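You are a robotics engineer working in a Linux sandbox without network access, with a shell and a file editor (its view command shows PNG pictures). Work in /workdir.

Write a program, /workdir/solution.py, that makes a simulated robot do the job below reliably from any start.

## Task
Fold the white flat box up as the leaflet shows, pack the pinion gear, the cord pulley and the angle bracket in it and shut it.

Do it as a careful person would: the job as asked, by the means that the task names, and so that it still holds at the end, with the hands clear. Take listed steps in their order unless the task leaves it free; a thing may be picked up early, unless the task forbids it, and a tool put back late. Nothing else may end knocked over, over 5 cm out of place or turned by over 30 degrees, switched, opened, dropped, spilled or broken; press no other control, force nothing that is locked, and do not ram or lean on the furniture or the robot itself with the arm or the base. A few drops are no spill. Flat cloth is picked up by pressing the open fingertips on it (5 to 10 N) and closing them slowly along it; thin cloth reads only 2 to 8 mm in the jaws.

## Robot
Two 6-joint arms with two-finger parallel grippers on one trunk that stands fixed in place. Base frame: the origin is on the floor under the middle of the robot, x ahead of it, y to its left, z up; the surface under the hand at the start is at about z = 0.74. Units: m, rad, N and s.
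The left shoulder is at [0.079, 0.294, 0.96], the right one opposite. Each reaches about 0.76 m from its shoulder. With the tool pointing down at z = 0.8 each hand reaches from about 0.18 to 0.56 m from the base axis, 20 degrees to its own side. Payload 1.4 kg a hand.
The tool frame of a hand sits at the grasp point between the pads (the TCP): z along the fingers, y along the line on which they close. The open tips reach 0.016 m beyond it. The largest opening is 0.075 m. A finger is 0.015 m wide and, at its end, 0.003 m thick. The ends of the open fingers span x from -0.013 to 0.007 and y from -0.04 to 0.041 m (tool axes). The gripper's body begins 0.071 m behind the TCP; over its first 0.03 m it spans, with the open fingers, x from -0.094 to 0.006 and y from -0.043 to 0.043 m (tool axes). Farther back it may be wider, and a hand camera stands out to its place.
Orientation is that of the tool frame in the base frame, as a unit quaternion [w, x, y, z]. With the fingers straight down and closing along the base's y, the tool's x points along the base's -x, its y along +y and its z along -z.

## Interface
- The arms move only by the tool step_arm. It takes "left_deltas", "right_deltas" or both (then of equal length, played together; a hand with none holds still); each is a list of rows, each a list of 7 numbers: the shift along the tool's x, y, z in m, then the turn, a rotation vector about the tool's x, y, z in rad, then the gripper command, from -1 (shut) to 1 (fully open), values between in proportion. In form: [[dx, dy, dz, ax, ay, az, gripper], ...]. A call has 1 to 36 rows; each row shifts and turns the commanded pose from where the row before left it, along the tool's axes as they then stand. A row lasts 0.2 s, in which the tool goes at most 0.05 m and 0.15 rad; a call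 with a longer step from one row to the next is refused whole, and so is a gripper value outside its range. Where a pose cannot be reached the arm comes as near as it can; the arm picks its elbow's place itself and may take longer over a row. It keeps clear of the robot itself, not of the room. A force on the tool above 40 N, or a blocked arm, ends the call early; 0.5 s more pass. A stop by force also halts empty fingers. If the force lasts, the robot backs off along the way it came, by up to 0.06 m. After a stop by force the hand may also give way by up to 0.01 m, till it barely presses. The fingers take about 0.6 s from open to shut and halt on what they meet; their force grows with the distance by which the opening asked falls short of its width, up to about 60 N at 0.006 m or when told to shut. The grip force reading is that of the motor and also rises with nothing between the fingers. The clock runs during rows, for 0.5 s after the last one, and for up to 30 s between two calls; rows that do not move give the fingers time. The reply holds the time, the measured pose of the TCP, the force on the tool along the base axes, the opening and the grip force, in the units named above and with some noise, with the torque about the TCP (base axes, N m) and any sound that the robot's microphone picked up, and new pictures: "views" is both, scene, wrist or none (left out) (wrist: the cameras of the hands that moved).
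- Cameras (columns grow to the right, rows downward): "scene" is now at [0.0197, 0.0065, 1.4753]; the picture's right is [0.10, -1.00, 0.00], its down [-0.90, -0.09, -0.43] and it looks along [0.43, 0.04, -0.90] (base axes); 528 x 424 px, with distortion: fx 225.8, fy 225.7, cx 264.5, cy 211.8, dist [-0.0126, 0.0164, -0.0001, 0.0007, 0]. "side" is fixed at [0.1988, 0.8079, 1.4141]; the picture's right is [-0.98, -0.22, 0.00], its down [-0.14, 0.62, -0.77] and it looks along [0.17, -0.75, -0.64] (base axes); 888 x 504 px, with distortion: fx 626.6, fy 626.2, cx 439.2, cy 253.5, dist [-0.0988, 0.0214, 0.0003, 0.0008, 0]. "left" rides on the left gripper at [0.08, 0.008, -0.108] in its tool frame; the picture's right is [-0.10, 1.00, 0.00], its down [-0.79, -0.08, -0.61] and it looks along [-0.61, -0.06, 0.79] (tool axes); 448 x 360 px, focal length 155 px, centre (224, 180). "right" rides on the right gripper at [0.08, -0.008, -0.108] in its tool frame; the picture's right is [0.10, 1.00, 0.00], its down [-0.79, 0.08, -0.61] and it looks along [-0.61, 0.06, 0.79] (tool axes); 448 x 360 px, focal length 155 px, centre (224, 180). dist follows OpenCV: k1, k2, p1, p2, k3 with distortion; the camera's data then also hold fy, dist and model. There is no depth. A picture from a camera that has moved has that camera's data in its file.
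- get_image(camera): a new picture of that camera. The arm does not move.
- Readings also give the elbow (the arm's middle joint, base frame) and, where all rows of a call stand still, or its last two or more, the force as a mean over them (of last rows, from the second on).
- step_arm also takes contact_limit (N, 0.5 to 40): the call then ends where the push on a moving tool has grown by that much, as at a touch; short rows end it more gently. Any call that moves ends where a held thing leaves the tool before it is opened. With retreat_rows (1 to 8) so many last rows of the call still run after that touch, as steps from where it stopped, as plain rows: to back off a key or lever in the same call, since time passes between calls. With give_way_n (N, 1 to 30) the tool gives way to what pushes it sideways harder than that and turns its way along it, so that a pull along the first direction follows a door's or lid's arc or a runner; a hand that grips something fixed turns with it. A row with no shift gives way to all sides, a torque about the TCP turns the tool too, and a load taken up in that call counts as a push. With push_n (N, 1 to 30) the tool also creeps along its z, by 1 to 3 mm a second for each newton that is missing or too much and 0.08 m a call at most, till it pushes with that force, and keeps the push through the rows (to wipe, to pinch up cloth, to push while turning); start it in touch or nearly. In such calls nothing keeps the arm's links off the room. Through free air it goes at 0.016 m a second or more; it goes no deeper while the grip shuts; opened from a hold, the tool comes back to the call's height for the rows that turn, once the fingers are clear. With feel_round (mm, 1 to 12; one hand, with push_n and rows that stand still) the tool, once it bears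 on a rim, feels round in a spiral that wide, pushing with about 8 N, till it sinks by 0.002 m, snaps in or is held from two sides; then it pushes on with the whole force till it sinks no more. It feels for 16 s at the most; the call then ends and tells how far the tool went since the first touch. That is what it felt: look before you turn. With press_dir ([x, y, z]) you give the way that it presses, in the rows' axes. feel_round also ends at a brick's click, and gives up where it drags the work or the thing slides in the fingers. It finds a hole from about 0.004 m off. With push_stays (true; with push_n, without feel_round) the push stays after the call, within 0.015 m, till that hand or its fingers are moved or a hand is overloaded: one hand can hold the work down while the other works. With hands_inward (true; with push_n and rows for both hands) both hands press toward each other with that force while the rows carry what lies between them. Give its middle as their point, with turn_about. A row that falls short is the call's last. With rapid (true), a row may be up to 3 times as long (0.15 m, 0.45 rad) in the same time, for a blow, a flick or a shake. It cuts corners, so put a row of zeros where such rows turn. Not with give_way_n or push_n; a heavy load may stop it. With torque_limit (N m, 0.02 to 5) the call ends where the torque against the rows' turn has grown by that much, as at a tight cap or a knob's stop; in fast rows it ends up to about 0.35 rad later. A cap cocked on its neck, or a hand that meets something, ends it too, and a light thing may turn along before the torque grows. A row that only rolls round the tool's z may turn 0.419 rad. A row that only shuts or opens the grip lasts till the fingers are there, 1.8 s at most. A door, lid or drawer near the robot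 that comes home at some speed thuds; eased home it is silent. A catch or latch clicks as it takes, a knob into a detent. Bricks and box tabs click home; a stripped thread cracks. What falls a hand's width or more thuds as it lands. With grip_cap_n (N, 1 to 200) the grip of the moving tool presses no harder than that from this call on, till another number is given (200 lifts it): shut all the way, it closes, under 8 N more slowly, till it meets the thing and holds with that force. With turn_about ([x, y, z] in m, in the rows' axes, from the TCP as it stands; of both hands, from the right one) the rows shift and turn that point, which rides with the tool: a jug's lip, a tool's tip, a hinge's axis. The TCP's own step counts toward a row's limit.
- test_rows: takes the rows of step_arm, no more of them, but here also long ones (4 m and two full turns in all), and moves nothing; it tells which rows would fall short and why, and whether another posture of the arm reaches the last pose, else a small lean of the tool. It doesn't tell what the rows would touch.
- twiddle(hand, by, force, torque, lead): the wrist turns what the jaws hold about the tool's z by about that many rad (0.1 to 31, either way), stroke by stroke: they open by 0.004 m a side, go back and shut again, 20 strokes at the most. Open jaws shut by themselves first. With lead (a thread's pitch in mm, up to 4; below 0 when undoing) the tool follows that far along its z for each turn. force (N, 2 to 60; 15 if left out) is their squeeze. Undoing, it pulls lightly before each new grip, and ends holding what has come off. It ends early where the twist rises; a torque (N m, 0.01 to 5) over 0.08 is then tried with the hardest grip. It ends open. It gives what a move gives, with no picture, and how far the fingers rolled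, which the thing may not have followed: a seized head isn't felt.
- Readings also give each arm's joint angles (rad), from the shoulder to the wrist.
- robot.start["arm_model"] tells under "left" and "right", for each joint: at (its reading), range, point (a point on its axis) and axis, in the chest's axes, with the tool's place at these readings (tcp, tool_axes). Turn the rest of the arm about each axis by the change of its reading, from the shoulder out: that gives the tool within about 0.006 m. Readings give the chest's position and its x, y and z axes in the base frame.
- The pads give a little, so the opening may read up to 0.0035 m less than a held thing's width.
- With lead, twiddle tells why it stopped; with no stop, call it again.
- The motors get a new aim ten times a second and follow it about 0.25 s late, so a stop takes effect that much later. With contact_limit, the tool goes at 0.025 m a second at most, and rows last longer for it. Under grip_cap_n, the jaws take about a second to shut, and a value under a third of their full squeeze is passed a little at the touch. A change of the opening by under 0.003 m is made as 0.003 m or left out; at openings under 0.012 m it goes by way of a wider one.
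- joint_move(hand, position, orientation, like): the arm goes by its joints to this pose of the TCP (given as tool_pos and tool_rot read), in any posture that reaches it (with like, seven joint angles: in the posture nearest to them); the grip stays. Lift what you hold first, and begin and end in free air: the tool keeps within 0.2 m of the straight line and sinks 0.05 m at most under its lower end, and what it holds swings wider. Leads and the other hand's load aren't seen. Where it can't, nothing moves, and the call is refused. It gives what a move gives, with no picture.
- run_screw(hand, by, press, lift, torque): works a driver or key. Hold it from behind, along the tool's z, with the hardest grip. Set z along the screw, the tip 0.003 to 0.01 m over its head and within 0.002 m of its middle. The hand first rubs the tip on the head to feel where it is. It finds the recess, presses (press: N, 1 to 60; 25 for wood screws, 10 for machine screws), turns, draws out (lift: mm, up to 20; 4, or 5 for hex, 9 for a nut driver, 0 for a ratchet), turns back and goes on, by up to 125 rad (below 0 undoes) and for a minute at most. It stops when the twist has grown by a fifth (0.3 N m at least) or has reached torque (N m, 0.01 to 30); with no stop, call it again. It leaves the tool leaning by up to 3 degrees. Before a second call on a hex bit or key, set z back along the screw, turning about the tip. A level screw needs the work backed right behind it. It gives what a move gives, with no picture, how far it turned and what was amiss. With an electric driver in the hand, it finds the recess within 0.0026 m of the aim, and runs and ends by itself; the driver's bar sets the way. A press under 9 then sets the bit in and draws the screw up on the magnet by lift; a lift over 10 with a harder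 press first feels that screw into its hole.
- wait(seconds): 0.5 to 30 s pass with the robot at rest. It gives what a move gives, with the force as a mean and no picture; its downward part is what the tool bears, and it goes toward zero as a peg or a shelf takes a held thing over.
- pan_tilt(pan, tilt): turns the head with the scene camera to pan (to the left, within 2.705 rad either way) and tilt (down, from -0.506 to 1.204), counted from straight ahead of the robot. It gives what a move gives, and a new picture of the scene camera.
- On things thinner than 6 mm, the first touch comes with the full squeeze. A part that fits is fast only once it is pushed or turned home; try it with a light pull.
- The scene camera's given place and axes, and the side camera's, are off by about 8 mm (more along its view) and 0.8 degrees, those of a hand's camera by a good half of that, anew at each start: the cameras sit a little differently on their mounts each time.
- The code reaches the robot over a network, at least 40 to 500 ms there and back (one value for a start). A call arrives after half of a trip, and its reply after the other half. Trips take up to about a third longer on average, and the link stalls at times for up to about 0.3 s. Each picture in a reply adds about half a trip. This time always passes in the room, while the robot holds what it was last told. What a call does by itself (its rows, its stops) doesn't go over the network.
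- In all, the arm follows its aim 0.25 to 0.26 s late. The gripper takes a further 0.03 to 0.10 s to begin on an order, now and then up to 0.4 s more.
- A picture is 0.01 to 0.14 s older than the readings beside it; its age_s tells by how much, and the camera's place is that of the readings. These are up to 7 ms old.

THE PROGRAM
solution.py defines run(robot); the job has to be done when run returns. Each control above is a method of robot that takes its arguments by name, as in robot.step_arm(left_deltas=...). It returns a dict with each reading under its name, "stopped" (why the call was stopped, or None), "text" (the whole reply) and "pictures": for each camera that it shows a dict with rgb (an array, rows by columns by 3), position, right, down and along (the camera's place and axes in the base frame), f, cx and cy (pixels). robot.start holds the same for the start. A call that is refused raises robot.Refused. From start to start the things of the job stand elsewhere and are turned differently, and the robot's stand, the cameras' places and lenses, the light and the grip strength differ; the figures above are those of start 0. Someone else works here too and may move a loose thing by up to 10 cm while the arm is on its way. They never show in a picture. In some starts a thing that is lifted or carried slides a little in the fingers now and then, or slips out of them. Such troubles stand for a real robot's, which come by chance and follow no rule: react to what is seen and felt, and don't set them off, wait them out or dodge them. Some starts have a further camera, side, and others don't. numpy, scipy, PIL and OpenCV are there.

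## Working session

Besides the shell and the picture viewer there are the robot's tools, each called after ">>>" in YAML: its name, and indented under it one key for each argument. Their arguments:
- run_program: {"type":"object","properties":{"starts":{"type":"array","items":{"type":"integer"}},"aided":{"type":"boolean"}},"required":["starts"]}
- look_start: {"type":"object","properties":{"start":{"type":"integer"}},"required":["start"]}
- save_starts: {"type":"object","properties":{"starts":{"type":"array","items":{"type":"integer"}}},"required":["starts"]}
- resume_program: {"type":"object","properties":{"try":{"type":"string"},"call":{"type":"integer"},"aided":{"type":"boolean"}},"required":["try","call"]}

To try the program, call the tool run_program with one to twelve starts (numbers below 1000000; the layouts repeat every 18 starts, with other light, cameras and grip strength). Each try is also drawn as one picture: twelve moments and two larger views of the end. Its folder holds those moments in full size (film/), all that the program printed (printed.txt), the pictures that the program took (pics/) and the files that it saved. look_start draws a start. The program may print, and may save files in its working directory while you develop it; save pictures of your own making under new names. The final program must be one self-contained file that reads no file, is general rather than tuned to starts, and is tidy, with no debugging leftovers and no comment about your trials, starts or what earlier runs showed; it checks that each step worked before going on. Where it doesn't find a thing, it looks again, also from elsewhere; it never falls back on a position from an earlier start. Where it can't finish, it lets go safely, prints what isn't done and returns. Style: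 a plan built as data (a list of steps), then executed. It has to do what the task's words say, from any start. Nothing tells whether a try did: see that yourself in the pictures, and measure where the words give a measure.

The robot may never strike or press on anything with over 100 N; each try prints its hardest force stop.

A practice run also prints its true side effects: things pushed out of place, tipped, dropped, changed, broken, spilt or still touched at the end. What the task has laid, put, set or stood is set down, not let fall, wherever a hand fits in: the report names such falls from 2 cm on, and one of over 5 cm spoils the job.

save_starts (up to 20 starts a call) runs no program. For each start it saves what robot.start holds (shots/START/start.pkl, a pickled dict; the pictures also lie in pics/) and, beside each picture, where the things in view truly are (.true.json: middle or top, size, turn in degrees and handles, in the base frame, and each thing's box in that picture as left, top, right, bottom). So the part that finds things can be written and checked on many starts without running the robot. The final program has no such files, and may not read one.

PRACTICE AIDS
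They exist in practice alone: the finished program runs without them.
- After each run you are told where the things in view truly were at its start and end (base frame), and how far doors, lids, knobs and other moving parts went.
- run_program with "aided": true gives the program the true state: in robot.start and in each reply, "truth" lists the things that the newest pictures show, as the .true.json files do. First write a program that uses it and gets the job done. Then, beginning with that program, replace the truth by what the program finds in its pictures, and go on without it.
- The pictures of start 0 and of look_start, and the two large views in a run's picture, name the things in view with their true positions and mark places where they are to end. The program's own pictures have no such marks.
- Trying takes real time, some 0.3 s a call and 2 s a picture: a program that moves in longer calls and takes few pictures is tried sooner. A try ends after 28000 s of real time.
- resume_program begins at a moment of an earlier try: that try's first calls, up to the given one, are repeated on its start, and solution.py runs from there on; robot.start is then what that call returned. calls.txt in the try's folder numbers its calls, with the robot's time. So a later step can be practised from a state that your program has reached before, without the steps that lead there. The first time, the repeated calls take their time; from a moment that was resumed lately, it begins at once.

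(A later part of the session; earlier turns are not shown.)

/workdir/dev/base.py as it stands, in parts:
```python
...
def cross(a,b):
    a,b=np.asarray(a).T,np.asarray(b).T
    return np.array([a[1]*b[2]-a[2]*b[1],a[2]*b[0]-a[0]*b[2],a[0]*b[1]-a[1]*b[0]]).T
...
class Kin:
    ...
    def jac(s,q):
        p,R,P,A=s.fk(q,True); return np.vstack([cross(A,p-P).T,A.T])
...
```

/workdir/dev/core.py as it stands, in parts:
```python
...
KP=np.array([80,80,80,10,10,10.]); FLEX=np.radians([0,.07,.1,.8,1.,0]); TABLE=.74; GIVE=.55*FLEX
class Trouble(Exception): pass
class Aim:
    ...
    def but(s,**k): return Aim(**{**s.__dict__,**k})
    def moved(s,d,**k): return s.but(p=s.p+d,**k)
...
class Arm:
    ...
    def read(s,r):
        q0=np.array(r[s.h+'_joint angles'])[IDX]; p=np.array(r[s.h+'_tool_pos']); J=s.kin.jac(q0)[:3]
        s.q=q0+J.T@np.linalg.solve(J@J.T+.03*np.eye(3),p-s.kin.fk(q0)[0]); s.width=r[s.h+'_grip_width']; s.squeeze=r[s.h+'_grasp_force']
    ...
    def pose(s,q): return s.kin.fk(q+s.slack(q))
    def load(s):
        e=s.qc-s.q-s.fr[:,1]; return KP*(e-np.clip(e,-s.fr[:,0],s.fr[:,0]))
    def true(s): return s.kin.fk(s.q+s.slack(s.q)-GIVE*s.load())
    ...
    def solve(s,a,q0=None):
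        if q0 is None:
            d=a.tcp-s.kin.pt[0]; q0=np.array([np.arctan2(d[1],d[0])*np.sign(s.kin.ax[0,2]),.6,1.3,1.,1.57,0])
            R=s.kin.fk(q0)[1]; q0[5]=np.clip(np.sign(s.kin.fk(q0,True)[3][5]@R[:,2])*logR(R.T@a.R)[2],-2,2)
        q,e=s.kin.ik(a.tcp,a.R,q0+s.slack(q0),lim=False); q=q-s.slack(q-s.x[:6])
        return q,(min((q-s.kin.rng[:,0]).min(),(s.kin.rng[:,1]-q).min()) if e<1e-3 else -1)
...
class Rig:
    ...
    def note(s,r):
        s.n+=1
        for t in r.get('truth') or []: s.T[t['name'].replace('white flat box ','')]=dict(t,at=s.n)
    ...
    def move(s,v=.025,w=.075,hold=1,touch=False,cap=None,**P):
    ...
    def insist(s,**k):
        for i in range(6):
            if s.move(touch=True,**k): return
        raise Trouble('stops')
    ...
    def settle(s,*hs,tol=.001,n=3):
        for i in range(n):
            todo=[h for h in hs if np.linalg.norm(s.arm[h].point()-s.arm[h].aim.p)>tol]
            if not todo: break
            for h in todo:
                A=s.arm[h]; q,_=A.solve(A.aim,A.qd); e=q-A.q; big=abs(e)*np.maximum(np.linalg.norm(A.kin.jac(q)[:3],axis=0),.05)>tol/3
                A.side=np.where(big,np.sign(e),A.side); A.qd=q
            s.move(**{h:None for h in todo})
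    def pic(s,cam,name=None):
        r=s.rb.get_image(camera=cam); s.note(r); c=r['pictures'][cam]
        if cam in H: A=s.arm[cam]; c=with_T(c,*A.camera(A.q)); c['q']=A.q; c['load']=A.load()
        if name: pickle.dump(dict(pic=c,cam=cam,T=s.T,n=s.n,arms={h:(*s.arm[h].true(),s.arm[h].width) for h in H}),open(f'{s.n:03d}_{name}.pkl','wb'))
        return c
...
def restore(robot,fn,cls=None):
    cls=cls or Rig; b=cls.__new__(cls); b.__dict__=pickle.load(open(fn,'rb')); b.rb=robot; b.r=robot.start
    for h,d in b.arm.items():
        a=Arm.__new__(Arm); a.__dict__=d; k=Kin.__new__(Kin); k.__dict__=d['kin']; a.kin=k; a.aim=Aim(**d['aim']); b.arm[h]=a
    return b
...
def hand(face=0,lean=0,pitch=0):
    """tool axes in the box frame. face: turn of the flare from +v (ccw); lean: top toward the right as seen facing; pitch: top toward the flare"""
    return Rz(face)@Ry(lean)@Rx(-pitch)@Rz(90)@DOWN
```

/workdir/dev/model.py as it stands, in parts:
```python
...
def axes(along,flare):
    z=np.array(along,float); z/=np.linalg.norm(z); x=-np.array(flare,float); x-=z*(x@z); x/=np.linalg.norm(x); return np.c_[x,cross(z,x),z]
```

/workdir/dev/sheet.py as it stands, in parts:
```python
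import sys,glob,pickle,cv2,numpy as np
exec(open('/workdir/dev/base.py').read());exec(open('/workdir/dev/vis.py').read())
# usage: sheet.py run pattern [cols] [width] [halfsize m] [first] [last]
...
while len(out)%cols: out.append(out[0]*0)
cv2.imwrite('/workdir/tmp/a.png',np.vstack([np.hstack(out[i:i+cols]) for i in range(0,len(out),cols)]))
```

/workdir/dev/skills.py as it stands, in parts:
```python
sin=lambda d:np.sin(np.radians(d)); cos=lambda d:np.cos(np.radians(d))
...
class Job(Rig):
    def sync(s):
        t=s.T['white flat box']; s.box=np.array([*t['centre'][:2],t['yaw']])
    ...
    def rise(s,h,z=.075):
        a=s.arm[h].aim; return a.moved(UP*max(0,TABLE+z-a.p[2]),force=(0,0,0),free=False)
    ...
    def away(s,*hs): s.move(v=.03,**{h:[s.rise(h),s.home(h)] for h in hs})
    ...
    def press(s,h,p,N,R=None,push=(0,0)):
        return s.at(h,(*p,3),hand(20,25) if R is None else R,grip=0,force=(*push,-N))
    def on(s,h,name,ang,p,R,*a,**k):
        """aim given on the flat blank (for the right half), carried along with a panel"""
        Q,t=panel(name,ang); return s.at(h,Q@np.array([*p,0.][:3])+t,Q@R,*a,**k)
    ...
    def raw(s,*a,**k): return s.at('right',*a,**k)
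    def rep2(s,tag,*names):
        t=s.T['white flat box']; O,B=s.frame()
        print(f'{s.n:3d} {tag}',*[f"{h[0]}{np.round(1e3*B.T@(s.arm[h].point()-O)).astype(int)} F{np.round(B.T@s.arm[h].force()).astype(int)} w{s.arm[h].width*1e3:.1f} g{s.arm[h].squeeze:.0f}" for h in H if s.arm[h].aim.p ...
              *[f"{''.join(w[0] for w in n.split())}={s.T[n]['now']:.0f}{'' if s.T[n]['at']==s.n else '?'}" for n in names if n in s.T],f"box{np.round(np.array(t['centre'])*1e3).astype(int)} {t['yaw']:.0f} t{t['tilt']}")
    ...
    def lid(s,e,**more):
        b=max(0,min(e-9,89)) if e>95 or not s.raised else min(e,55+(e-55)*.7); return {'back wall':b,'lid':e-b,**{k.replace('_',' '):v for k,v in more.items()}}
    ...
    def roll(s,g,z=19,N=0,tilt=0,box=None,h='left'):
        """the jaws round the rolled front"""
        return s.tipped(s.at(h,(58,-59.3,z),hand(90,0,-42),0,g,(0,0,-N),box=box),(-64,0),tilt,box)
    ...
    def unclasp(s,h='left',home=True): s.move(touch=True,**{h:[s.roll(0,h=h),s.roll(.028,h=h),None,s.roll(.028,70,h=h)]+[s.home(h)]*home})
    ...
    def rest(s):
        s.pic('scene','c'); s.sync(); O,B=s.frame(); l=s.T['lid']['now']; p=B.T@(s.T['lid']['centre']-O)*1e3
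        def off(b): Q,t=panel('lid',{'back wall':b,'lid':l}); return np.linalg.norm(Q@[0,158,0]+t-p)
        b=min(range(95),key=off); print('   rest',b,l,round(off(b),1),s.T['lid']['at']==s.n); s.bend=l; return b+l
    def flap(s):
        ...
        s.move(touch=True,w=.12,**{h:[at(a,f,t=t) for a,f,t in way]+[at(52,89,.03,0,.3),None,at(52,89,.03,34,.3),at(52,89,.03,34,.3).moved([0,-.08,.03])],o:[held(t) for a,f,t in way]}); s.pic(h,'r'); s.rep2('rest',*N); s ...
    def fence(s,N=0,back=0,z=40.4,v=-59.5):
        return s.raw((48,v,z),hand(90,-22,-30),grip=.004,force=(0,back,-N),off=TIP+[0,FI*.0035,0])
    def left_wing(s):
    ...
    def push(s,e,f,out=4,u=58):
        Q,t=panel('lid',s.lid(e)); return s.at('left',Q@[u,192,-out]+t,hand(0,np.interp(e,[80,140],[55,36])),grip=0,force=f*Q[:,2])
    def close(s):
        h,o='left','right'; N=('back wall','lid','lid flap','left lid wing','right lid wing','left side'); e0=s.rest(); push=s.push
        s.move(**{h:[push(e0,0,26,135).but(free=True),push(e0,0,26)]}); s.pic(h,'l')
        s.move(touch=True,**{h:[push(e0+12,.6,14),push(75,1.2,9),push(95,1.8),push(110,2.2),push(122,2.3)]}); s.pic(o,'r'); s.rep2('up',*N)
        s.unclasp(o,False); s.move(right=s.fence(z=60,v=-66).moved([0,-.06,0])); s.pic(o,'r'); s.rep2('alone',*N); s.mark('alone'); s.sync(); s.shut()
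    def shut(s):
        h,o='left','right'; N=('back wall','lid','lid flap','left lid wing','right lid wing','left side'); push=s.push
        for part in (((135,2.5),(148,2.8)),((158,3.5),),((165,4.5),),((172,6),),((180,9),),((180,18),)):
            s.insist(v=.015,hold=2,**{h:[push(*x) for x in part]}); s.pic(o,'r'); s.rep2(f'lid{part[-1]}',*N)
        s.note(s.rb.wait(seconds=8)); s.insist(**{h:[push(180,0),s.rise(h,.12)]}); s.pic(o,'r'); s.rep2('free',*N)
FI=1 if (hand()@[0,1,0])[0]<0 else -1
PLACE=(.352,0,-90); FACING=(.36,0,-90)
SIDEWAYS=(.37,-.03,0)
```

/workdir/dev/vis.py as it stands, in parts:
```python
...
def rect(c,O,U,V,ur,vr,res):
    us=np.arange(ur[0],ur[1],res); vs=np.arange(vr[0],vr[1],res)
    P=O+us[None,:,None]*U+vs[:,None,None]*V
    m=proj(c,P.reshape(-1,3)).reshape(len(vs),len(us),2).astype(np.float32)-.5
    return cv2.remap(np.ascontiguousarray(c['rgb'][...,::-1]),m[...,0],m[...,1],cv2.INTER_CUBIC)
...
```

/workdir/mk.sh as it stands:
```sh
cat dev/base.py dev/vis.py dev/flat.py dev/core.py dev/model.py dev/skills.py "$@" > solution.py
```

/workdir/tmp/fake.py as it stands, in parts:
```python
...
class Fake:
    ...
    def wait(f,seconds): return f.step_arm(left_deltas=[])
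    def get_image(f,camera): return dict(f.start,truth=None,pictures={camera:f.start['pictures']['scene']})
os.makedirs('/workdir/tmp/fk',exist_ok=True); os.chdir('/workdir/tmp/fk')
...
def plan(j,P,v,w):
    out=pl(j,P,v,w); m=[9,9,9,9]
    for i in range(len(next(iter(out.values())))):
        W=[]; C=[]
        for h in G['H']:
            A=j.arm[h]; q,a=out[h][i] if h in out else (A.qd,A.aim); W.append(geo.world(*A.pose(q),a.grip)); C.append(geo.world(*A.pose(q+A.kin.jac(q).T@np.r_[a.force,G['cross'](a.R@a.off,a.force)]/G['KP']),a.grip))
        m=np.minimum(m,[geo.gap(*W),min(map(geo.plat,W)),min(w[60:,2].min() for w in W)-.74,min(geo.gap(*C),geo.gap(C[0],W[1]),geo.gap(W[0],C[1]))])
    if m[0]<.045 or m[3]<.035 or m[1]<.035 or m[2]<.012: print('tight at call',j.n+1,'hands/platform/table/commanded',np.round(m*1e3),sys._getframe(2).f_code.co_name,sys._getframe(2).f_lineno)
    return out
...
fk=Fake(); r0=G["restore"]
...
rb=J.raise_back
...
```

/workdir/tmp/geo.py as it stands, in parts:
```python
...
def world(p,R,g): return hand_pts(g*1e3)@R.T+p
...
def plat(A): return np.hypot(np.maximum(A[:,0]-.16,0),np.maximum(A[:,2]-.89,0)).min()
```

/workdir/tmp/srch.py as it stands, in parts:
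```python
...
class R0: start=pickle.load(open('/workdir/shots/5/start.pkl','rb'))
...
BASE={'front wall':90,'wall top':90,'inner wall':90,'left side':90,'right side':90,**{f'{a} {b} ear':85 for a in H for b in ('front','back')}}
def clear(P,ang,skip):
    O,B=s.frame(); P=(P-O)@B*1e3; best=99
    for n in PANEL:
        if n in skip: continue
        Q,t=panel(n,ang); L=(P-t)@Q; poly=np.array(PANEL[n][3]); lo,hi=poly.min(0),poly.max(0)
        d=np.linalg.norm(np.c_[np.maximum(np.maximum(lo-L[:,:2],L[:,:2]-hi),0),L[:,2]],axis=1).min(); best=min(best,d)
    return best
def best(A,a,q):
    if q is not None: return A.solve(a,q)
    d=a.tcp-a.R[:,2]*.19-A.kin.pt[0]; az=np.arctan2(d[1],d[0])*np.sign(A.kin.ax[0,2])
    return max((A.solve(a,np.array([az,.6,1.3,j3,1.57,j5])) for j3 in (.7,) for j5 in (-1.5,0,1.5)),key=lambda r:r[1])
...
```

```bash
cd /workdir; python3 - <<'E'
f='dev/skills.py'; t=open(f).read()
t=t.replace("""    def fence(s,N=0,back=0,z=40.4,v=-59.5):
        return s.raw((48,v,z),hand(90,-22,-30),grip=.004,force=(0,back,-N),off=TIP+[0,FI*.0035,0])""","""    def fence(s,N=0,back=0,z=40.4,v=-60,g=0):
        return s.raw((42,v,z),hand(90,-20,-32),grip=g,force=(0,back,-N),off=TIP+[0,FI*(.0015+g/2),0])""")
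a=t.index("    def close(s"); b=t.index("FI=1 if")
t=t[:a]+'''    def close(s):
        h,o='left','right'; N=('back wall','lid','lid flap','left lid wing','right lid wing','left side'); push=s.push
        s.unclasp(o,False); e0=s.rest(); s.move(right=[s.fence(z=65),s.fence(z=46)],left=[push(e0,0,26,135).but(free=True),push(e0,0,26)]); s.settle(o); s.pic(o,'r'); s.sync()
        s.move(touch=True,right=[s.fence(2,z=40),s.fence(20),s.fence(20,3)]); s.pic(o,'r'); s.rep2('held',*N)
        way=[push(e0+12,.6,14),push(75,1.2,9),push(95,1.8),push(110,2.2),push(122,2.3),push(135,2.5)]
        s.move(touch=True,**{h:way,o:[s.fence(20,b) for b in (3.5,4.5,5.5,5.5,5.5,4.5)]}); s.pic(o,'r'); s.rep2('up',*N); s.sync(); s.shut()
    def shut(s):
        h,o='left','right'; N=('back wall','lid','lid flap','left lid wing','right lid wing','left side'); push=s.push; held=s.arm[o].aim.but(force=(2.5,0,-20))
        for part in (((148,2.8),),((158,3.5),),((165,4.5),),((172,6),),((180,9),),((180,18),)):
            s.insist(v=.015,hold=2,**{h:[push(*x) for x in part],o:held}); s.pic(o,'r'); s.rep2(f'lid{part[-1]}',*N)
            if s.T['lid flap']['now']<78: raise Trouble('flap')
        s.insist(**{o:[held.but(force=(0,0,0)),held.moved([0,-.04,.04],force=(0,0,0))]}); s.pic(o,'r'); s.rep2('alone',*N)
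        s.note(s.rb.wait(seconds=8)); s.insist(**{h:[push(180,0),s.rise(h,.12)]}); s.pic(o,'r'); s.rep2('free',*N)
'''+t[b:]
open(f,'w').write(t)
E
cat > tmp/e2.py <<'E'
def run(robot):
    s=restore(robot,'/workdir/runs/044_start5/wings.state',Job); s.sync()
    s.close(); s.away(*H); s.rest(); s.rep2('end','back wall','lid','lid flap')
E
sh mk.sh tmp/e2.py;  python3 tmp/fake.py 5 2>&1 | tail -22
```

```text
fake ok 30 s
```

>>> resume_program:
  try: "044_start5"
  call: 224
  aided: true

```text
start 5: the program crashed; ended at 499 s after 8 calls; force stops 0; side effects: flatbox roll is still touched; picture: runs/045_start5/film.png
truly, at the start (base frame, m): white flat box middle [0.326, -0.022, 0.741], turned -68.0 degrees; pinion gear middle [0.318, 0.199, 0.751], turned 121.0 degrees; white flat box inside top [0.327, -0.022, 0.743], turned -68.0 degrees; cord pulley middle [0.202, -0.224, 0.75], turned 76.0 degrees; angle bracket middle [0.3, -0.235, 0.751], turned 76.0 degrees; white flat box left side middle [0.286, 0.075, 0.741], turned to 0.0 degrees (shut 90.0, open 0.0); white flat box left back ear middle [0.361, 0.105, 0.741], turned to 0.0 degrees (shut 90.0, open 0.0); white flat box right front ear middle [0.289, -0.15, 0.741], turned to 0.0 degrees (shut 90.0, open 0.0); white flat box back wall middle [0.401, 0.008, 0.741], turned to -0.0 degrees (shut 90.0, open 0.0); white flat box left front ear middle [0.21, 0.044, 0.741], turned to 0.0 degrees (shut 90.0, open 0.0); white flat box left lid wing middle [0.438, 0.126, 0.741], turned to 0.0 degrees (shut 90.0, open 0.0); white flat box right side middle [0.365, -0.12, 0.741], turned to 0.0 degrees (shut 90.0, open 0.0); white flat box lid middle [0.472, 0.037, 0.741], turned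 to -0.0 degrees (shut 90.0, open 0.0); white flat box front wall middle [0.25, -0.053, 0.741], turned to -0.0 degrees (shut 90.0, open 0.0); white flat box wall top middle [0.23, -0.061, 0.741], turned to -0.0 degrees (shut 90.0, open 0.0); white flat box right back ear middle [0.44, -0.089, 0.741], turned to 0.0 degrees (shut 90.0, open 0.0)
truly, at the end (base frame, m): white flat box middle [0.363, 0.02, 0.742], turned -87.0 degrees; pinion gear middle [0.332, 0.37, 0.751], turned 121.0 degrees; white flat box inside top [0.364, 0.02, 0.743], turned -87.0 degrees; cord pulley middle [0.202, -0.224, 0.75], turned 76.0 degrees; angle bracket middle [0.3, -0.235, 0.751], turned 76.0 degrees; white flat box right front ear middle [0.306, -0.047, 0.76], turned to 89.5 degrees (shut 90.0, open 0.0); white flat box left lid wing middle [0.486, 0.115, 0.815], turned to 53.5 degrees (shut 90.0, open 0.0); white flat box wall top middle [0.303, 0.017, 0.779], turned to 86.6 degrees (shut 90.0, open 0.0); white flat box front wall middle [0.3, 0.017, 0.76], turned to 89.3 degrees (shut 90.0, open 0.0); white flat box right side middle [0.366, -0.067, 0.76], turned to 89.6 degrees (shut 90.0, open 0.0); white flat box lid flap middle [0.528, 0.027, 0.854], turned to 89.7 degrees (shut 90.0, open 0.0); white flat box lid middle [0.495, 0.025, 0.805], turned to 0.5 degrees (shut 90.0, open 0.0); white flat box right back ear middle [0.426, -0.043, 0.76], turned to 84.8 degrees (shut 90.0, open 0.0); white flat box left back ear middle [0.419, 0.087, 0.76], turned to 89.1 degrees (shut 90.0, open 0.0); white flat box back wall middle [0.439, 0.023, 0.754], turned to 41.8 degrees (shut 90.0, open 0.0); white flat box left side middle [0.359, 0.106, 0.76], turned to 90.5 degrees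 (shut 90.0, open 0.0)
truly, parts that move: white flat box left side turns from 90 (shut) to 0 (open) degrees: 0 at the start, 0 to 90.5 on the way, 90.5 at the end; white flat box left back ear turns from 90 (shut) to 0 (open) degrees: 0 at the start, 0 to 89.2 on the way, 89.1 at the end; white flat box right front ear turns from 90 (shut) to 0 (open) degrees: 0 at the start, 0 to 89.5 on the way, 89.5 at the end; white flat box back wall turns from 90 (shut) to 0 (open) degrees: -0 at the start, -0 to 54.5 on the way, 41.8 at the end; white flat box left front ear turns from 90 (shut) to 0 (open) degrees: 0 at the start, 0 to 0 on the way, 0 at the end; white flat box left lid wing turns from 90 (shut) to 0 (open) degrees: 0 at the start, 0 to 102 on the way, 53.5 at the end; white flat box right side turns from 90 (shut) to 0 (open) degrees: 0 at the start, 0 to 89.9 on the way, 89.6 at the end; white flat box lid turns from 90 (shut) to 0 (open) degrees: -0 at the start, -0 to 11.2 on the way, 0.5 at the end
   rest 42 0.5 1.2 True
   !! 232 ["right hand out of reach, approached as far as the arm can: row 6 (row 6: the arm would meet the robot's body; short by 0.005 m and 0.017 rad)"]
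Traceback (most recent call last):
  File "solution.py", line 563, in run
    s.close(); s.away(*H); s.rest(); s.rep2('end','back wall','lid','lid flap')
    ~~~~~~~^^
  File "solution.py", line 548, in close
    s.move(touch=True,right=[s.fence(2,z=40),s.fence(20),s.fence(20,3)]); s.pic(o,'r'); s.rep2('held',*N)
    ~~~~~~^^^^^^^^^^^^^^^^^^^^^^^^^^^^^^^^^^^^^^^^^^^^^^^^^^^^^^^^^^^^^^
  File "solution.py", line 224, in move
    if 'out of reach' in r['text']: raise Trouble('short')
                                    ^^^^^^^^^^^^^^^^^^^^^^
<run_path>.Trouble: short
```

```bash
cd /workdir; python3 - <<'E'
f='tmp/fake.py'; t=open(f).read()
t=t.replace("min(map(geo.plat,W))","min(map(geo.plat,W+C))")
open(f,'w').write(t)
E
python3 tmp/fake.py 5; cat > tmp/s3.py <<'E'
exec(open('/workdir/tmp/srch.py').read())
s=restore(R0,'/workdir/runs/044_start5/wings.state',Job); s.raised=True; L=s.arm['left']; A=s.arm['right']
for x0 in (.363,.385):
 s.box=np.array([x0,.02,-87]); print('L',[round(L.solve(s.push(e,0,26,u))[1],2) for e,u in ((42,135),(42,58),(55,58))])
 for le,pi in ((20,32),(15,42),(15,32),(10,42)):
  r=[]
  for N,b in ((0,0),(10,0),(15,0),(20,0),(20,3),(16,3)):
    a=s.raw((42,-60,40.4),hand(90,-le,-pi),grip=0,force=(0,b,-N)); q,m=best(A,a,None); qc=q+A.kin.jac(q).T@np.r_[a.force,cross(a.R@a.off,a.force)]*(1/KP+GIVE)
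    P=geo.world(*A.kin.fk(qc),0); i=np.argmin(np.hypot(np.maximum(P[:,0]-.16,0),np.maximum(P[:,2]-.89,0))); r.append('%3d'%(geo.plat(P)*1e3))
  W=geo.world(*A.pose(q),0)
  print(x0,le,pi,round(m,2),*r,P[i],[round(clear(W,{**BASE,**s.lid(e,lid_flap=90,right_lid_wing=60)},['wall top','front wall','inner wall','right front ear','right side'])) for e in (110,120,130,140,150,160,170)])
E
python3 tmp/s3.py
```

```text
tight at call 228 hands/platform/table/commanded [205.  11.  63. 205.] close 548
tight at call 230 hands/platform/table/commanded [92. 22. 63. 89.] close 550
tight at call 232 hands/platform/table/commanded [88. 19. 63. 87.] insist 236
tight at call 234 hands/platform/table/commanded [86. 19. 63. 86.] insist 236
tight at call 236 hands/platform/table/commanded [85. 19. 63. 84.] insist 236
tight at call 238 hands/platform/table/commanded [82. 19. 63. 84.] insist 236
tight at call 240 hands/platform/table/commanded [81. 19. 63. 90.] insist 236
tight at call 242 hands/platform/table/commanded [81. 19. 63. 95.] insist 236
tight at call 244 hands/platform/table/commanded [82. 25. 61. 82.] insist 236
fake ok 30 s
L [np.float64(0.48), np.float64(0.58), np.float64(0.58)]
0.363 20 32 0.54  46  22  11   0  10  20 [ 0.1802 -0.0451  0.8659] [36, 25, 22, 11, 7, 4, 2]
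0.363 15 42 0.49  59  35  24  11  25  34 [ 0.1944 -0.0638  0.8729] [35, 18, 12, 6, 2, 1, 2]
0.363 15 32 0.61  58  34  24  12  25  34 [ 0.194  -0.0403  0.8739] [34, 17, 16, 6, 4, 3, 2]
0.363 10 42 0.56  70  49  38  25  40  48 [ 0.2089 -0.0594  0.8796] [27, 12, 9, 2, 1, 1, 2]
L [np.float64(0.32), np.float64(0.58), np.float64(0.58)]
0.385 20 32 0.6  67  43  31  19  30  40 [ 0.2008 -0.043   0.8649] [36, 25, 22, 11, 7, 4, 2]
0.385 15 42 0.57  80  56  45  31  45  55 [ 0.2156 -0.0617  0.8719] [35, 18, 12, 6, 2, 1, 2]
0.385 15 32 0.68  79  55  44  32  45  54 [ 0.215  -0.0383  0.8727] [34, 17, 16, 6, 4, 3, 2]
0.385 10 42 0.64  92  70  59  46  61  70 [ 0.2304 -0.0574  0.8784] [27, 12, 9, 2, 1, 1, 2]
```

```bash
cd /workdir; python3 - <<'E'
import json,glob,pickle
for st in range(18):
    for p in glob.glob(f'/workdir/shots/{st}/pics/*.true.json'):
        d=json.load(open(p))
        for t in d['things']:
            if 'leaf' in t['name'] or 'tape' in t['name']: print(st,p[-20:],t)
for f in glob.glob('/workdir/runs/04*/*.state')+glob.glob('/workdir/runs/044*/*.pkl')[-3:]:
    T=pickle.load(open(f,'rb'))['T']
    if 'leaflet' in T: print(f,T['leaflet'])
E
cat > tmp/lf.py <<'E'
exec(open('/workdir/dev/base.py').read());exec(open('/workdir/dev/vis.py').read())
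out=[]
for st in range(18):
    c=pickle.load(open(f'/workdir/shots/{st}/start.pkl','rb'))['pictures']['scene']
    im=rect(c,np.array([0,0,.74]),np.array([0,-1.,0]),np.array([-1.,0,0]),(-.55,.55),(-.85,-.12),.0035)
    for x in (.2,.4,.6): y=int((.85-x)/.0035); cv2.line(im,(0,y),(400,y),(0,0,255),1)
    cv2.putText(im,str(st),(3,14),0,.5,(0,255,255),1); out.append(im)
cv2.imwrite('/workdir/tmp/a.png',np.vstack([np.hstack(out[i:i+6]) for i in (0,6,12)]))
E
python3 tmp/lf.py
```

```text
(no output)
```

View /workdir/tmp/a.png

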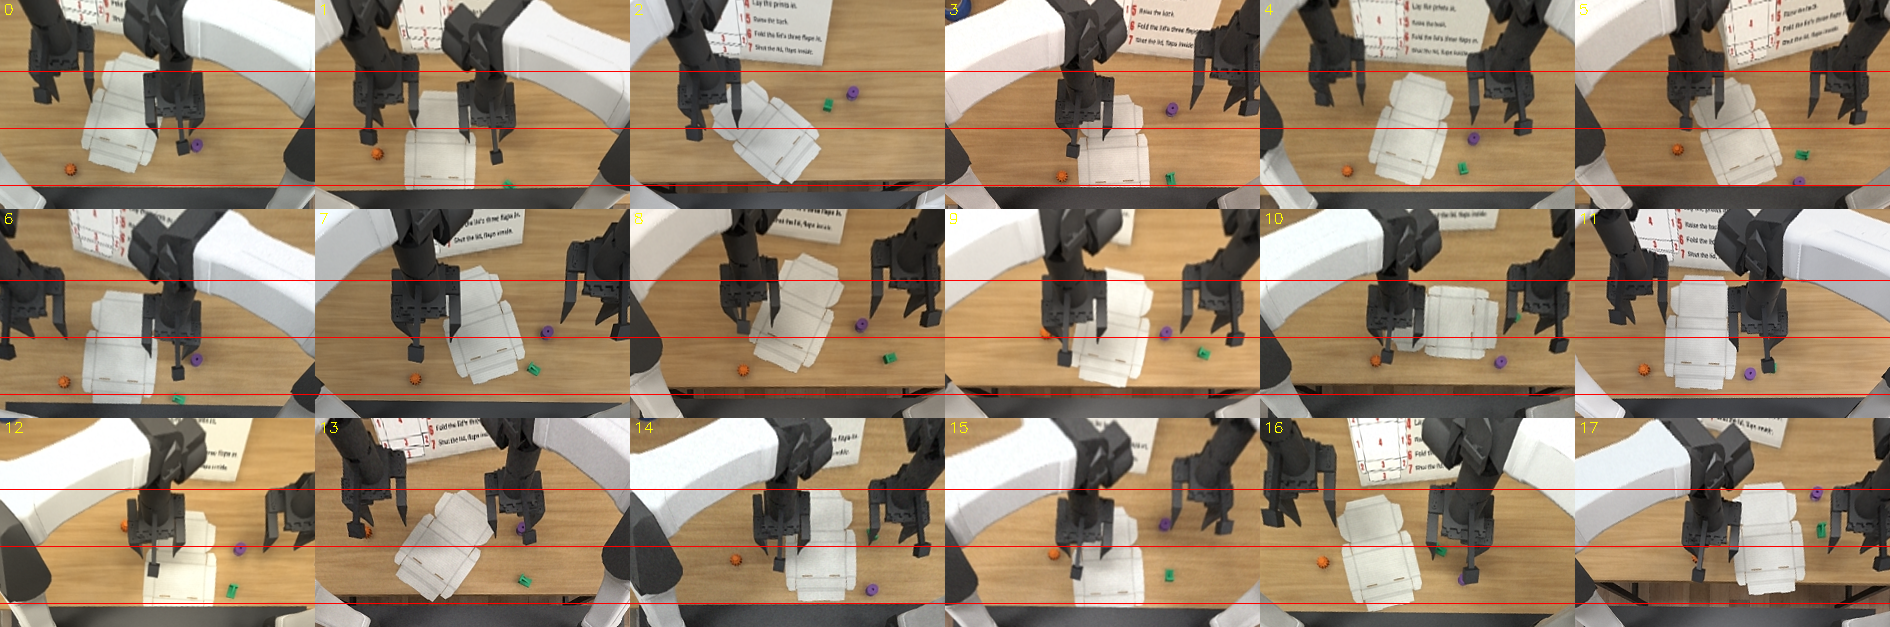

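```bash
cd /workdir; python3 - <<'E'
f='tmp/fake.py'; t=open(f).read()
t=t.replace("m=[9,9,9,9]","m=[9,9,9,9,9]").replace("geo.gap(W[0],C[1]))])","geo.gap(W[0],C[1])),min((.61+(w[:,2]-.74)*.577-w[:,0]).min() for w in W)])").replace("or m[2]<.012:","or m[2]<.012 or m[4]<.012:").replace("table/commanded","table/commanded/leaflet")
open(f,'w').write(t)
f='dev/skills.py'; t=open(f).read()
t=t.replace("hand(90,-20,-32)","hand(90,-18,-32)")
t=t.replace("        s.unclasp(o,False); e0=s.rest();","        s.move(touch=True,hold=2,right=s.roll(0,N=3,box=CLOSING,h=o)); s.box=np.array(CLOSING); s.unclasp(o,False); e0=s.rest();")
t=t.replace("right=[s.fence(2,z=40),s.fence(20),s.fence(20,3)]","right=[s.fence(2,z=40),s.fence(10,1),s.fence(17,3)]").replace("[s.fence(20,b) for","[s.fence(17,b) for").replace("force=(2.5,0,-20)","force=(2.5,0,-17)")
t=t.replace("Q@[u,192,-out]+t,hand(0,np.interp(e,[80,140],[55,36]))","Q@[u,np.interp(e,[50,100],[172,192]),-out]+t,hand(0,np.interp(e,[80,140],[55,36]),np.interp(e,[40,100],[-12,0]))")
t+="CLOSING=(.38,0,-90)\n"
open(f,'w').write(t)
E
sh mk.sh tmp/e2.py;  python3 tmp/fake.py 5 2>&1 | tail -22
```

```text
tight at call 229 hands/platform/table/commanded/leaflet [166.  33.  63. 166.  41.] close 548
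tight at call 231 hands/platform/table/commanded/leaflet [90. 34. 64. 87. 61.] close 550
tight at call 233 hands/platform/table/commanded/leaflet [ 86.  31.  64.  86. 249.] insist 236
tight at call 235 hands/platform/table/commanded/leaflet [ 84.  31.  64.  85. 251.] insist 236
tight at call 237 hands/platform/table/commanded/leaflet [ 83.  31.  64.  82. 249.] insist 236
tight at call 239 hands/platform/table/commanded/leaflet [ 80.  31.  64.  83. 246.] insist 236
tight at call 241 hands/platform/table/commanded/leaflet [ 79.  31.  64.  89. 240.] insist 236
tight at call 243 hands/platform/table/commanded/leaflet [ 79.  31.  64.  94. 240.] insist 236
fake ok 31 s
```

>>> resume_program:
  try: "044_start5"
  call: 224
  aided: true

```text
start 5: the program ran to its end; ended at 530 s after 31 calls; force stops 0; side effects: none; picture: runs/046_start5/film.png
truly, at the start (base frame, m): white flat box middle [0.326, -0.022, 0.741], turned -68.0 degrees; pinion gear middle [0.318, 0.199, 0.751], turned 121.0 degrees; white flat box inside top [0.327, -0.022, 0.743], turned -68.0 degrees; cord pulley middle [0.202, -0.224, 0.75], turned 76.0 degrees; angle bracket middle [0.3, -0.235, 0.751], turned 76.0 degrees; white flat box left side middle [0.286, 0.075, 0.741], turned to 0.0 degrees (shut 90.0, open 0.0); white flat box left back ear middle [0.361, 0.105, 0.741], turned to 0.0 degrees (shut 90.0, open 0.0); white flat box right front ear middle [0.289, -0.15, 0.741], turned to 0.0 degrees (shut 90.0, open 0.0); white flat box back wall middle [0.401, 0.008, 0.741], turned to -0.0 degrees (shut 90.0, open 0.0); white flat box left front ear middle [0.21, 0.044, 0.741], turned to 0.0 degrees (shut 90.0, open 0.0); white flat box left lid wing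 middle [0.438, 0.126, 0.741], turned to 0.0 degrees (shut 90.0, open 0.0); white flat box right side middle [0.365, -0.12, 0.741], turned to 0.0 degrees (shut 90.0, open 0.0); white flat box lid middle [0.472, 0.037, 0.741], turned to -0.0 degrees (shut 90.0, open 0.0); white flat box front wall middle [0.25, -0.053, 0.741], turned to -0.0 degrees (shut 90.0, open 0.0); white flat box wall top middle [0.23, -0.061, 0.741], turned to -0.0 degrees (shut 90.0, open 0.0); white flat box right back ear middle [0.44, -0.089, 0.741], turned to 0.0 degrees (shut 90.0, open 0.0)
truly, at the end (base frame, m): white flat box middle [0.356, 0.018, 0.741], turned -75.0 degrees; pinion gear middle [0.332, 0.37, 0.751], turned 121.0 degrees; white flat box inside top [0.358, 0.018, 0.743], turned -75.0 degrees; cord pulley middle [0.202, -0.224, 0.75], turned 76.0 degrees; angle bracket middle [0.3, -0.235, 0.751], turned 76.0 degrees; white flat box left lid wing middle [0.4, 0.128, 0.829], turned to -4.6 degrees (shut 90.0, open 0.0); white flat box left side middle [0.334, 0.102, 0.76], turned to 89.2 degrees (shut 90.0, open 0.0); white flat box lid flap middle [0.396, 0.028, 0.878], turned to 89.9 degrees (shut 90.0, open 0.0); white flat box left back ear middle [0.397, 0.096, 0.76], turned to 89.2 degrees (shut 90.0, open 0.0); white flat box right lid wing middle [0.449, -0.056, 0.829], turned to -3.3 degrees (shut 90.0, open 0.0); white flat box right side middle [0.378, -0.066, 0.76], turned to 89.2 degrees (shut 90.0, open 0.0); white flat box lid middle [0.424, 0.036, 0.826], turned to 53.1 degrees (shut 90.0, open 0.0); white flat box wall top middle [0.298, 0.002, 0.778], turned to 93.4 degrees (shut 90.0, open 0.0); white flat box right back ear middle [0.432, -0.03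, 0.76], turned to 85.8 degrees (shut 90.0, open 0.0); white flat box front wall middle [0.295, 0.002, 0.76], turned to 89.2 degrees (shut 90.0, open 0.0); white flat box inner wall middle [0.302, 0.003, 0.76], turned to 85.5 degrees (shut 90.0, open 0.0)
truly, parts that move: white flat box left side turns from 90 (shut) to 0 (open) degrees: 0 at the start, 0 to 90.5 on the way, 89.2 at the end; white flat box left back ear turns from 90 (shut) to 0 (open) degrees: 0 at the start, 0 to 96.2 on the way, 89.2 at the end; white flat box right front ear turns from 90 (shut) to 0 (open) degrees: 0 at the start, 0 to 89.5 on the way, 89.4 at the end; white flat box back wall turns from 90 (shut) to 0 (open) degrees: -0 at the start, -0 to 91 on the way, 90.7 at the end; white flat box left front ear turns from 90 (shut) to 0 (open) degrees: 0 at the start, 0 to 0 on the way, 0 at the end; white flat box left lid wing turns from 90 (shut) to 0 (open) degrees: 0 at the start, -20.4 to 53.5 on the way, -4.6 at the end; white flat box right side turns from 90 (shut) to 0 (open) degrees: 0 at the start, 0 to 89.6 on the way, 89.2 at the end; white flat box lid turns from 90 (shut) to 0 (open) degrees: -0 at the start, -0 to 89.3 on the way, 53.1 at the end
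   rest 41 0.5 0.8 True
234 held l[-67 162  57] F[ 1  0 -1] w0.0 g41 r[ 42 -61  41] F[ -2   5 -22] w0.0 g42 bw=42 l=0 lf=90 llw=54 rlw=59? ls=90 box[374  -3 741] -90 t0
236 up l[-59  -3 105] F[ 2 -1 -2] w0.0 g41 r[ 42 -58  41] F[ -1   6 -20] w0.0 g42 bw=42? l=48 lf=90 llw=54 rlw=58 ls=90 box[377  -5 741] -92 t0
238 lid(148, 2.8) l[-57  -4  97] F[ 3 -2 -7] w0.0 g41 r[ 41 -60  41] F[ -1   3 -21] w0.0 g41 bw=42? l=49 lf=90 llw=52 rlw=54 ls=90 box[377  -5 741] -92 t0
240 lid(158, 3.5) l[-56  -8  81] F[ 2 -3 -6] w0.0 g41 r[ 41 -60  41] F[ -1   3 -21] w0.0 g41 bw=91 l=59 lf=90 llw=38 rlw=36 ls=90 box[377  -5 741] -92 t0
242 lid(165, 4.5) l[-57 -14  69] F[ 2 -2 -8] w0.0 g41 r[ 41 -60  41] F[ -1   3 -21] w0.0 g41 bw=91 l=68 lf=94 llw=23 rlw=22 ls=90 box[377  -5 741] -92 t0
244 lid(172, 6) l[-57 -18  55] F[ 1 -2 -8] w0.0 g41 r[ 41 -60  41] F[ -1   3 -21] w0.0 g41 bw=91 l=78 lf=98 llw=6 rlw=6 ls=90 box[377  -5 741] -92 t0
246 lid(180, 9) l[-58 -20  39] F[ 0 -1 -9] w0.0 g41 r[ 41 -60  41] F[ -2   3 -21] w0.0 g42 bw=91 l=88 lf=95 llw=-19 rlw=-19 ls=90 box[377  -5 741] -92 t0
248 lid(180, 18) l[-60 -19  39] F[  1  -1 -18] w0.0 g40 r[ 41 -60  41] F[ -2   3 -21] w0.0 g42 bw=91? l=89 lf=91 llw=-20 rlw=-20 ls=89 box[377  -5 741] -92 t0
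250 alone l[-61 -20  39] F[  1  -1 -19] w0.0 g41 r[ 81 -60  81] F[ 1 -1  2] w0.0 g42 bw=91 l=89 lf=91 llw=-20 rlw=-20 ls=89 box[377  -5 741] -92 t0
253 free l[-58 -27 122] F[ 1  0 -1] w0.0 g40 r[ 82 -60  81] F[ 1 -1  2] w0.0 g42 bw=91? l=65 lf=90 llw=-5 rlw=-3 ls=89 box[354  -5 741] -82 t0
   rest 52 53.1 1.0 True
255 end bw=91? l=53 lf=90 box[356  18 741] -75 t0
```

```bash
cd /workdir
cat > tmp/s3.py <<'E'
exec(open('/workdir/tmp/srch.py').read())
s=restore(R0,'/workdir/runs/044_start5/wings.state',Job); s.raised=True; L=s.arm['left']; A=s.arm['right']
def best2(A,a):
    d=a.tcp-a.R[:,2]*.19-A.kin.pt[0]; az=np.arctan2(d[1],d[0])*np.sign(A.kin.ax[0,2])
    return max((A.solve(a,np.array([az,.6,1.3,j3,1.57,j5])) for j3 in (.7,) for j5 in (-2,-1,0,1,2)),key=lambda r:r[1])
for x0 in (.36,):
 s.box=np.array([x0,0,-90])
 for fl in (1,-1):
  for b,l in ((45,5),(52,28),(70,38),(90,46),(90,66),(90,90)):
    r=[]
    for ga,de in ((20,35),(20,20),(20,0),(20,-20),(30,35),(30,20),(30,0),(30,-20),(40,20),(40,0),(40,-20)):
        R=axes((-cos(ga)*cos(de),-sin(de),sin(ga)*cos(de)),(0,fl,0)); a=s.on('right','lid',{'back wall':b,'lid':l},(80,182,8),R,0,.025); q,m=best2(A,a)
        r.append('%5.2f:%d'%(m,np.argmin(np.minimum(q-A.kin.rng[:,0],A.kin.rng[:,1]-q))))
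    print(x0,fl,'%3d'%(b+l),*r)
E
python3 tmp/s3.py
```

```text
0.36 1  50 -1.00:3 -0.37:4 -0.30:4 -0.50:4 -1.00:3 -0.49:4 -0.45:4 -0.61:4 -0.61:4 -0.61:4 -0.74:4
0.36 1  80  0.04:3 -0.27:3 -0.26:4 -0.45:4 -1.00:3 -1.00:3 -0.41:4 -0.55:4 -1.00:3 -0.56:4 -0.67:4
0.36 1 108  0.38:5  0.10:5 -0.43:3 -0.41:4  0.13:5 -0.20:5 -0.40:4 -0.51:4 -0.40:5 -0.98:5 -1.00:5
0.36 1 136  0.38:2  0.19:5 -0.65:5 -0.38:4  0.23:5 -0.05:5 -0.76:5 -0.60:5 -0.22:5 -0.78:5 -0.79:5
0.36 1 156  0.10:2  0.16:5 -0.55:5 -0.44:5  0.18:2 -0.03:5 -0.65:5 -0.72:5 -0.16:5 -0.67:5 -0.91:5
0.36 1 180 -0.82:3 -0.45:3 -0.55:5 -0.58:5 -0.55:3 -0.11:5 -0.61:5 -0.85:5 -0.20:5 -0.61:5 -1.04:5
0.36 -1  50 -1.00:5 -0.41:4 -1.00:3 -0.52:4 -1.00:5 -0.57:5 -1.00:3 -0.61:4 -0.75:5 -1.00:3 -1.00:3
0.36 -1  80  0.09:3 -0.18:3 -1.00:3 -0.43:4 -1.00:5 -1.00:5 -1.00:3 -1.00:3 -1.00:5 -1.00:3 -1.00:3
0.36 -1 108  0.67:4  0.44:4 -0.26:3 -1.00:3  0.66:3  0.34:3 -0.51:3 -1.00:3  0.03:3 -0.99:5 -1.00:3
0.36 -1 136  0.60:2  0.50:4  0.26:4 -0.75:3  0.75:2  0.60:4  0.42:4 -0.61:3  0.73:4  0.28:3 -0.64:3
0.36 -1 156  0.34:2  0.55:4  0.31:4 -0.13:3  0.42:2  0.67:4  0.47:4  0.03:3  0.79:2  0.62:4  0.07:3
0.36 -1 180 -0.40:3  0.15:3  0.37:4  0.36:4 -0.08:3  0.42:2  0.54:4  0.51:4  0.44:2  0.72:4  0.66:4
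```

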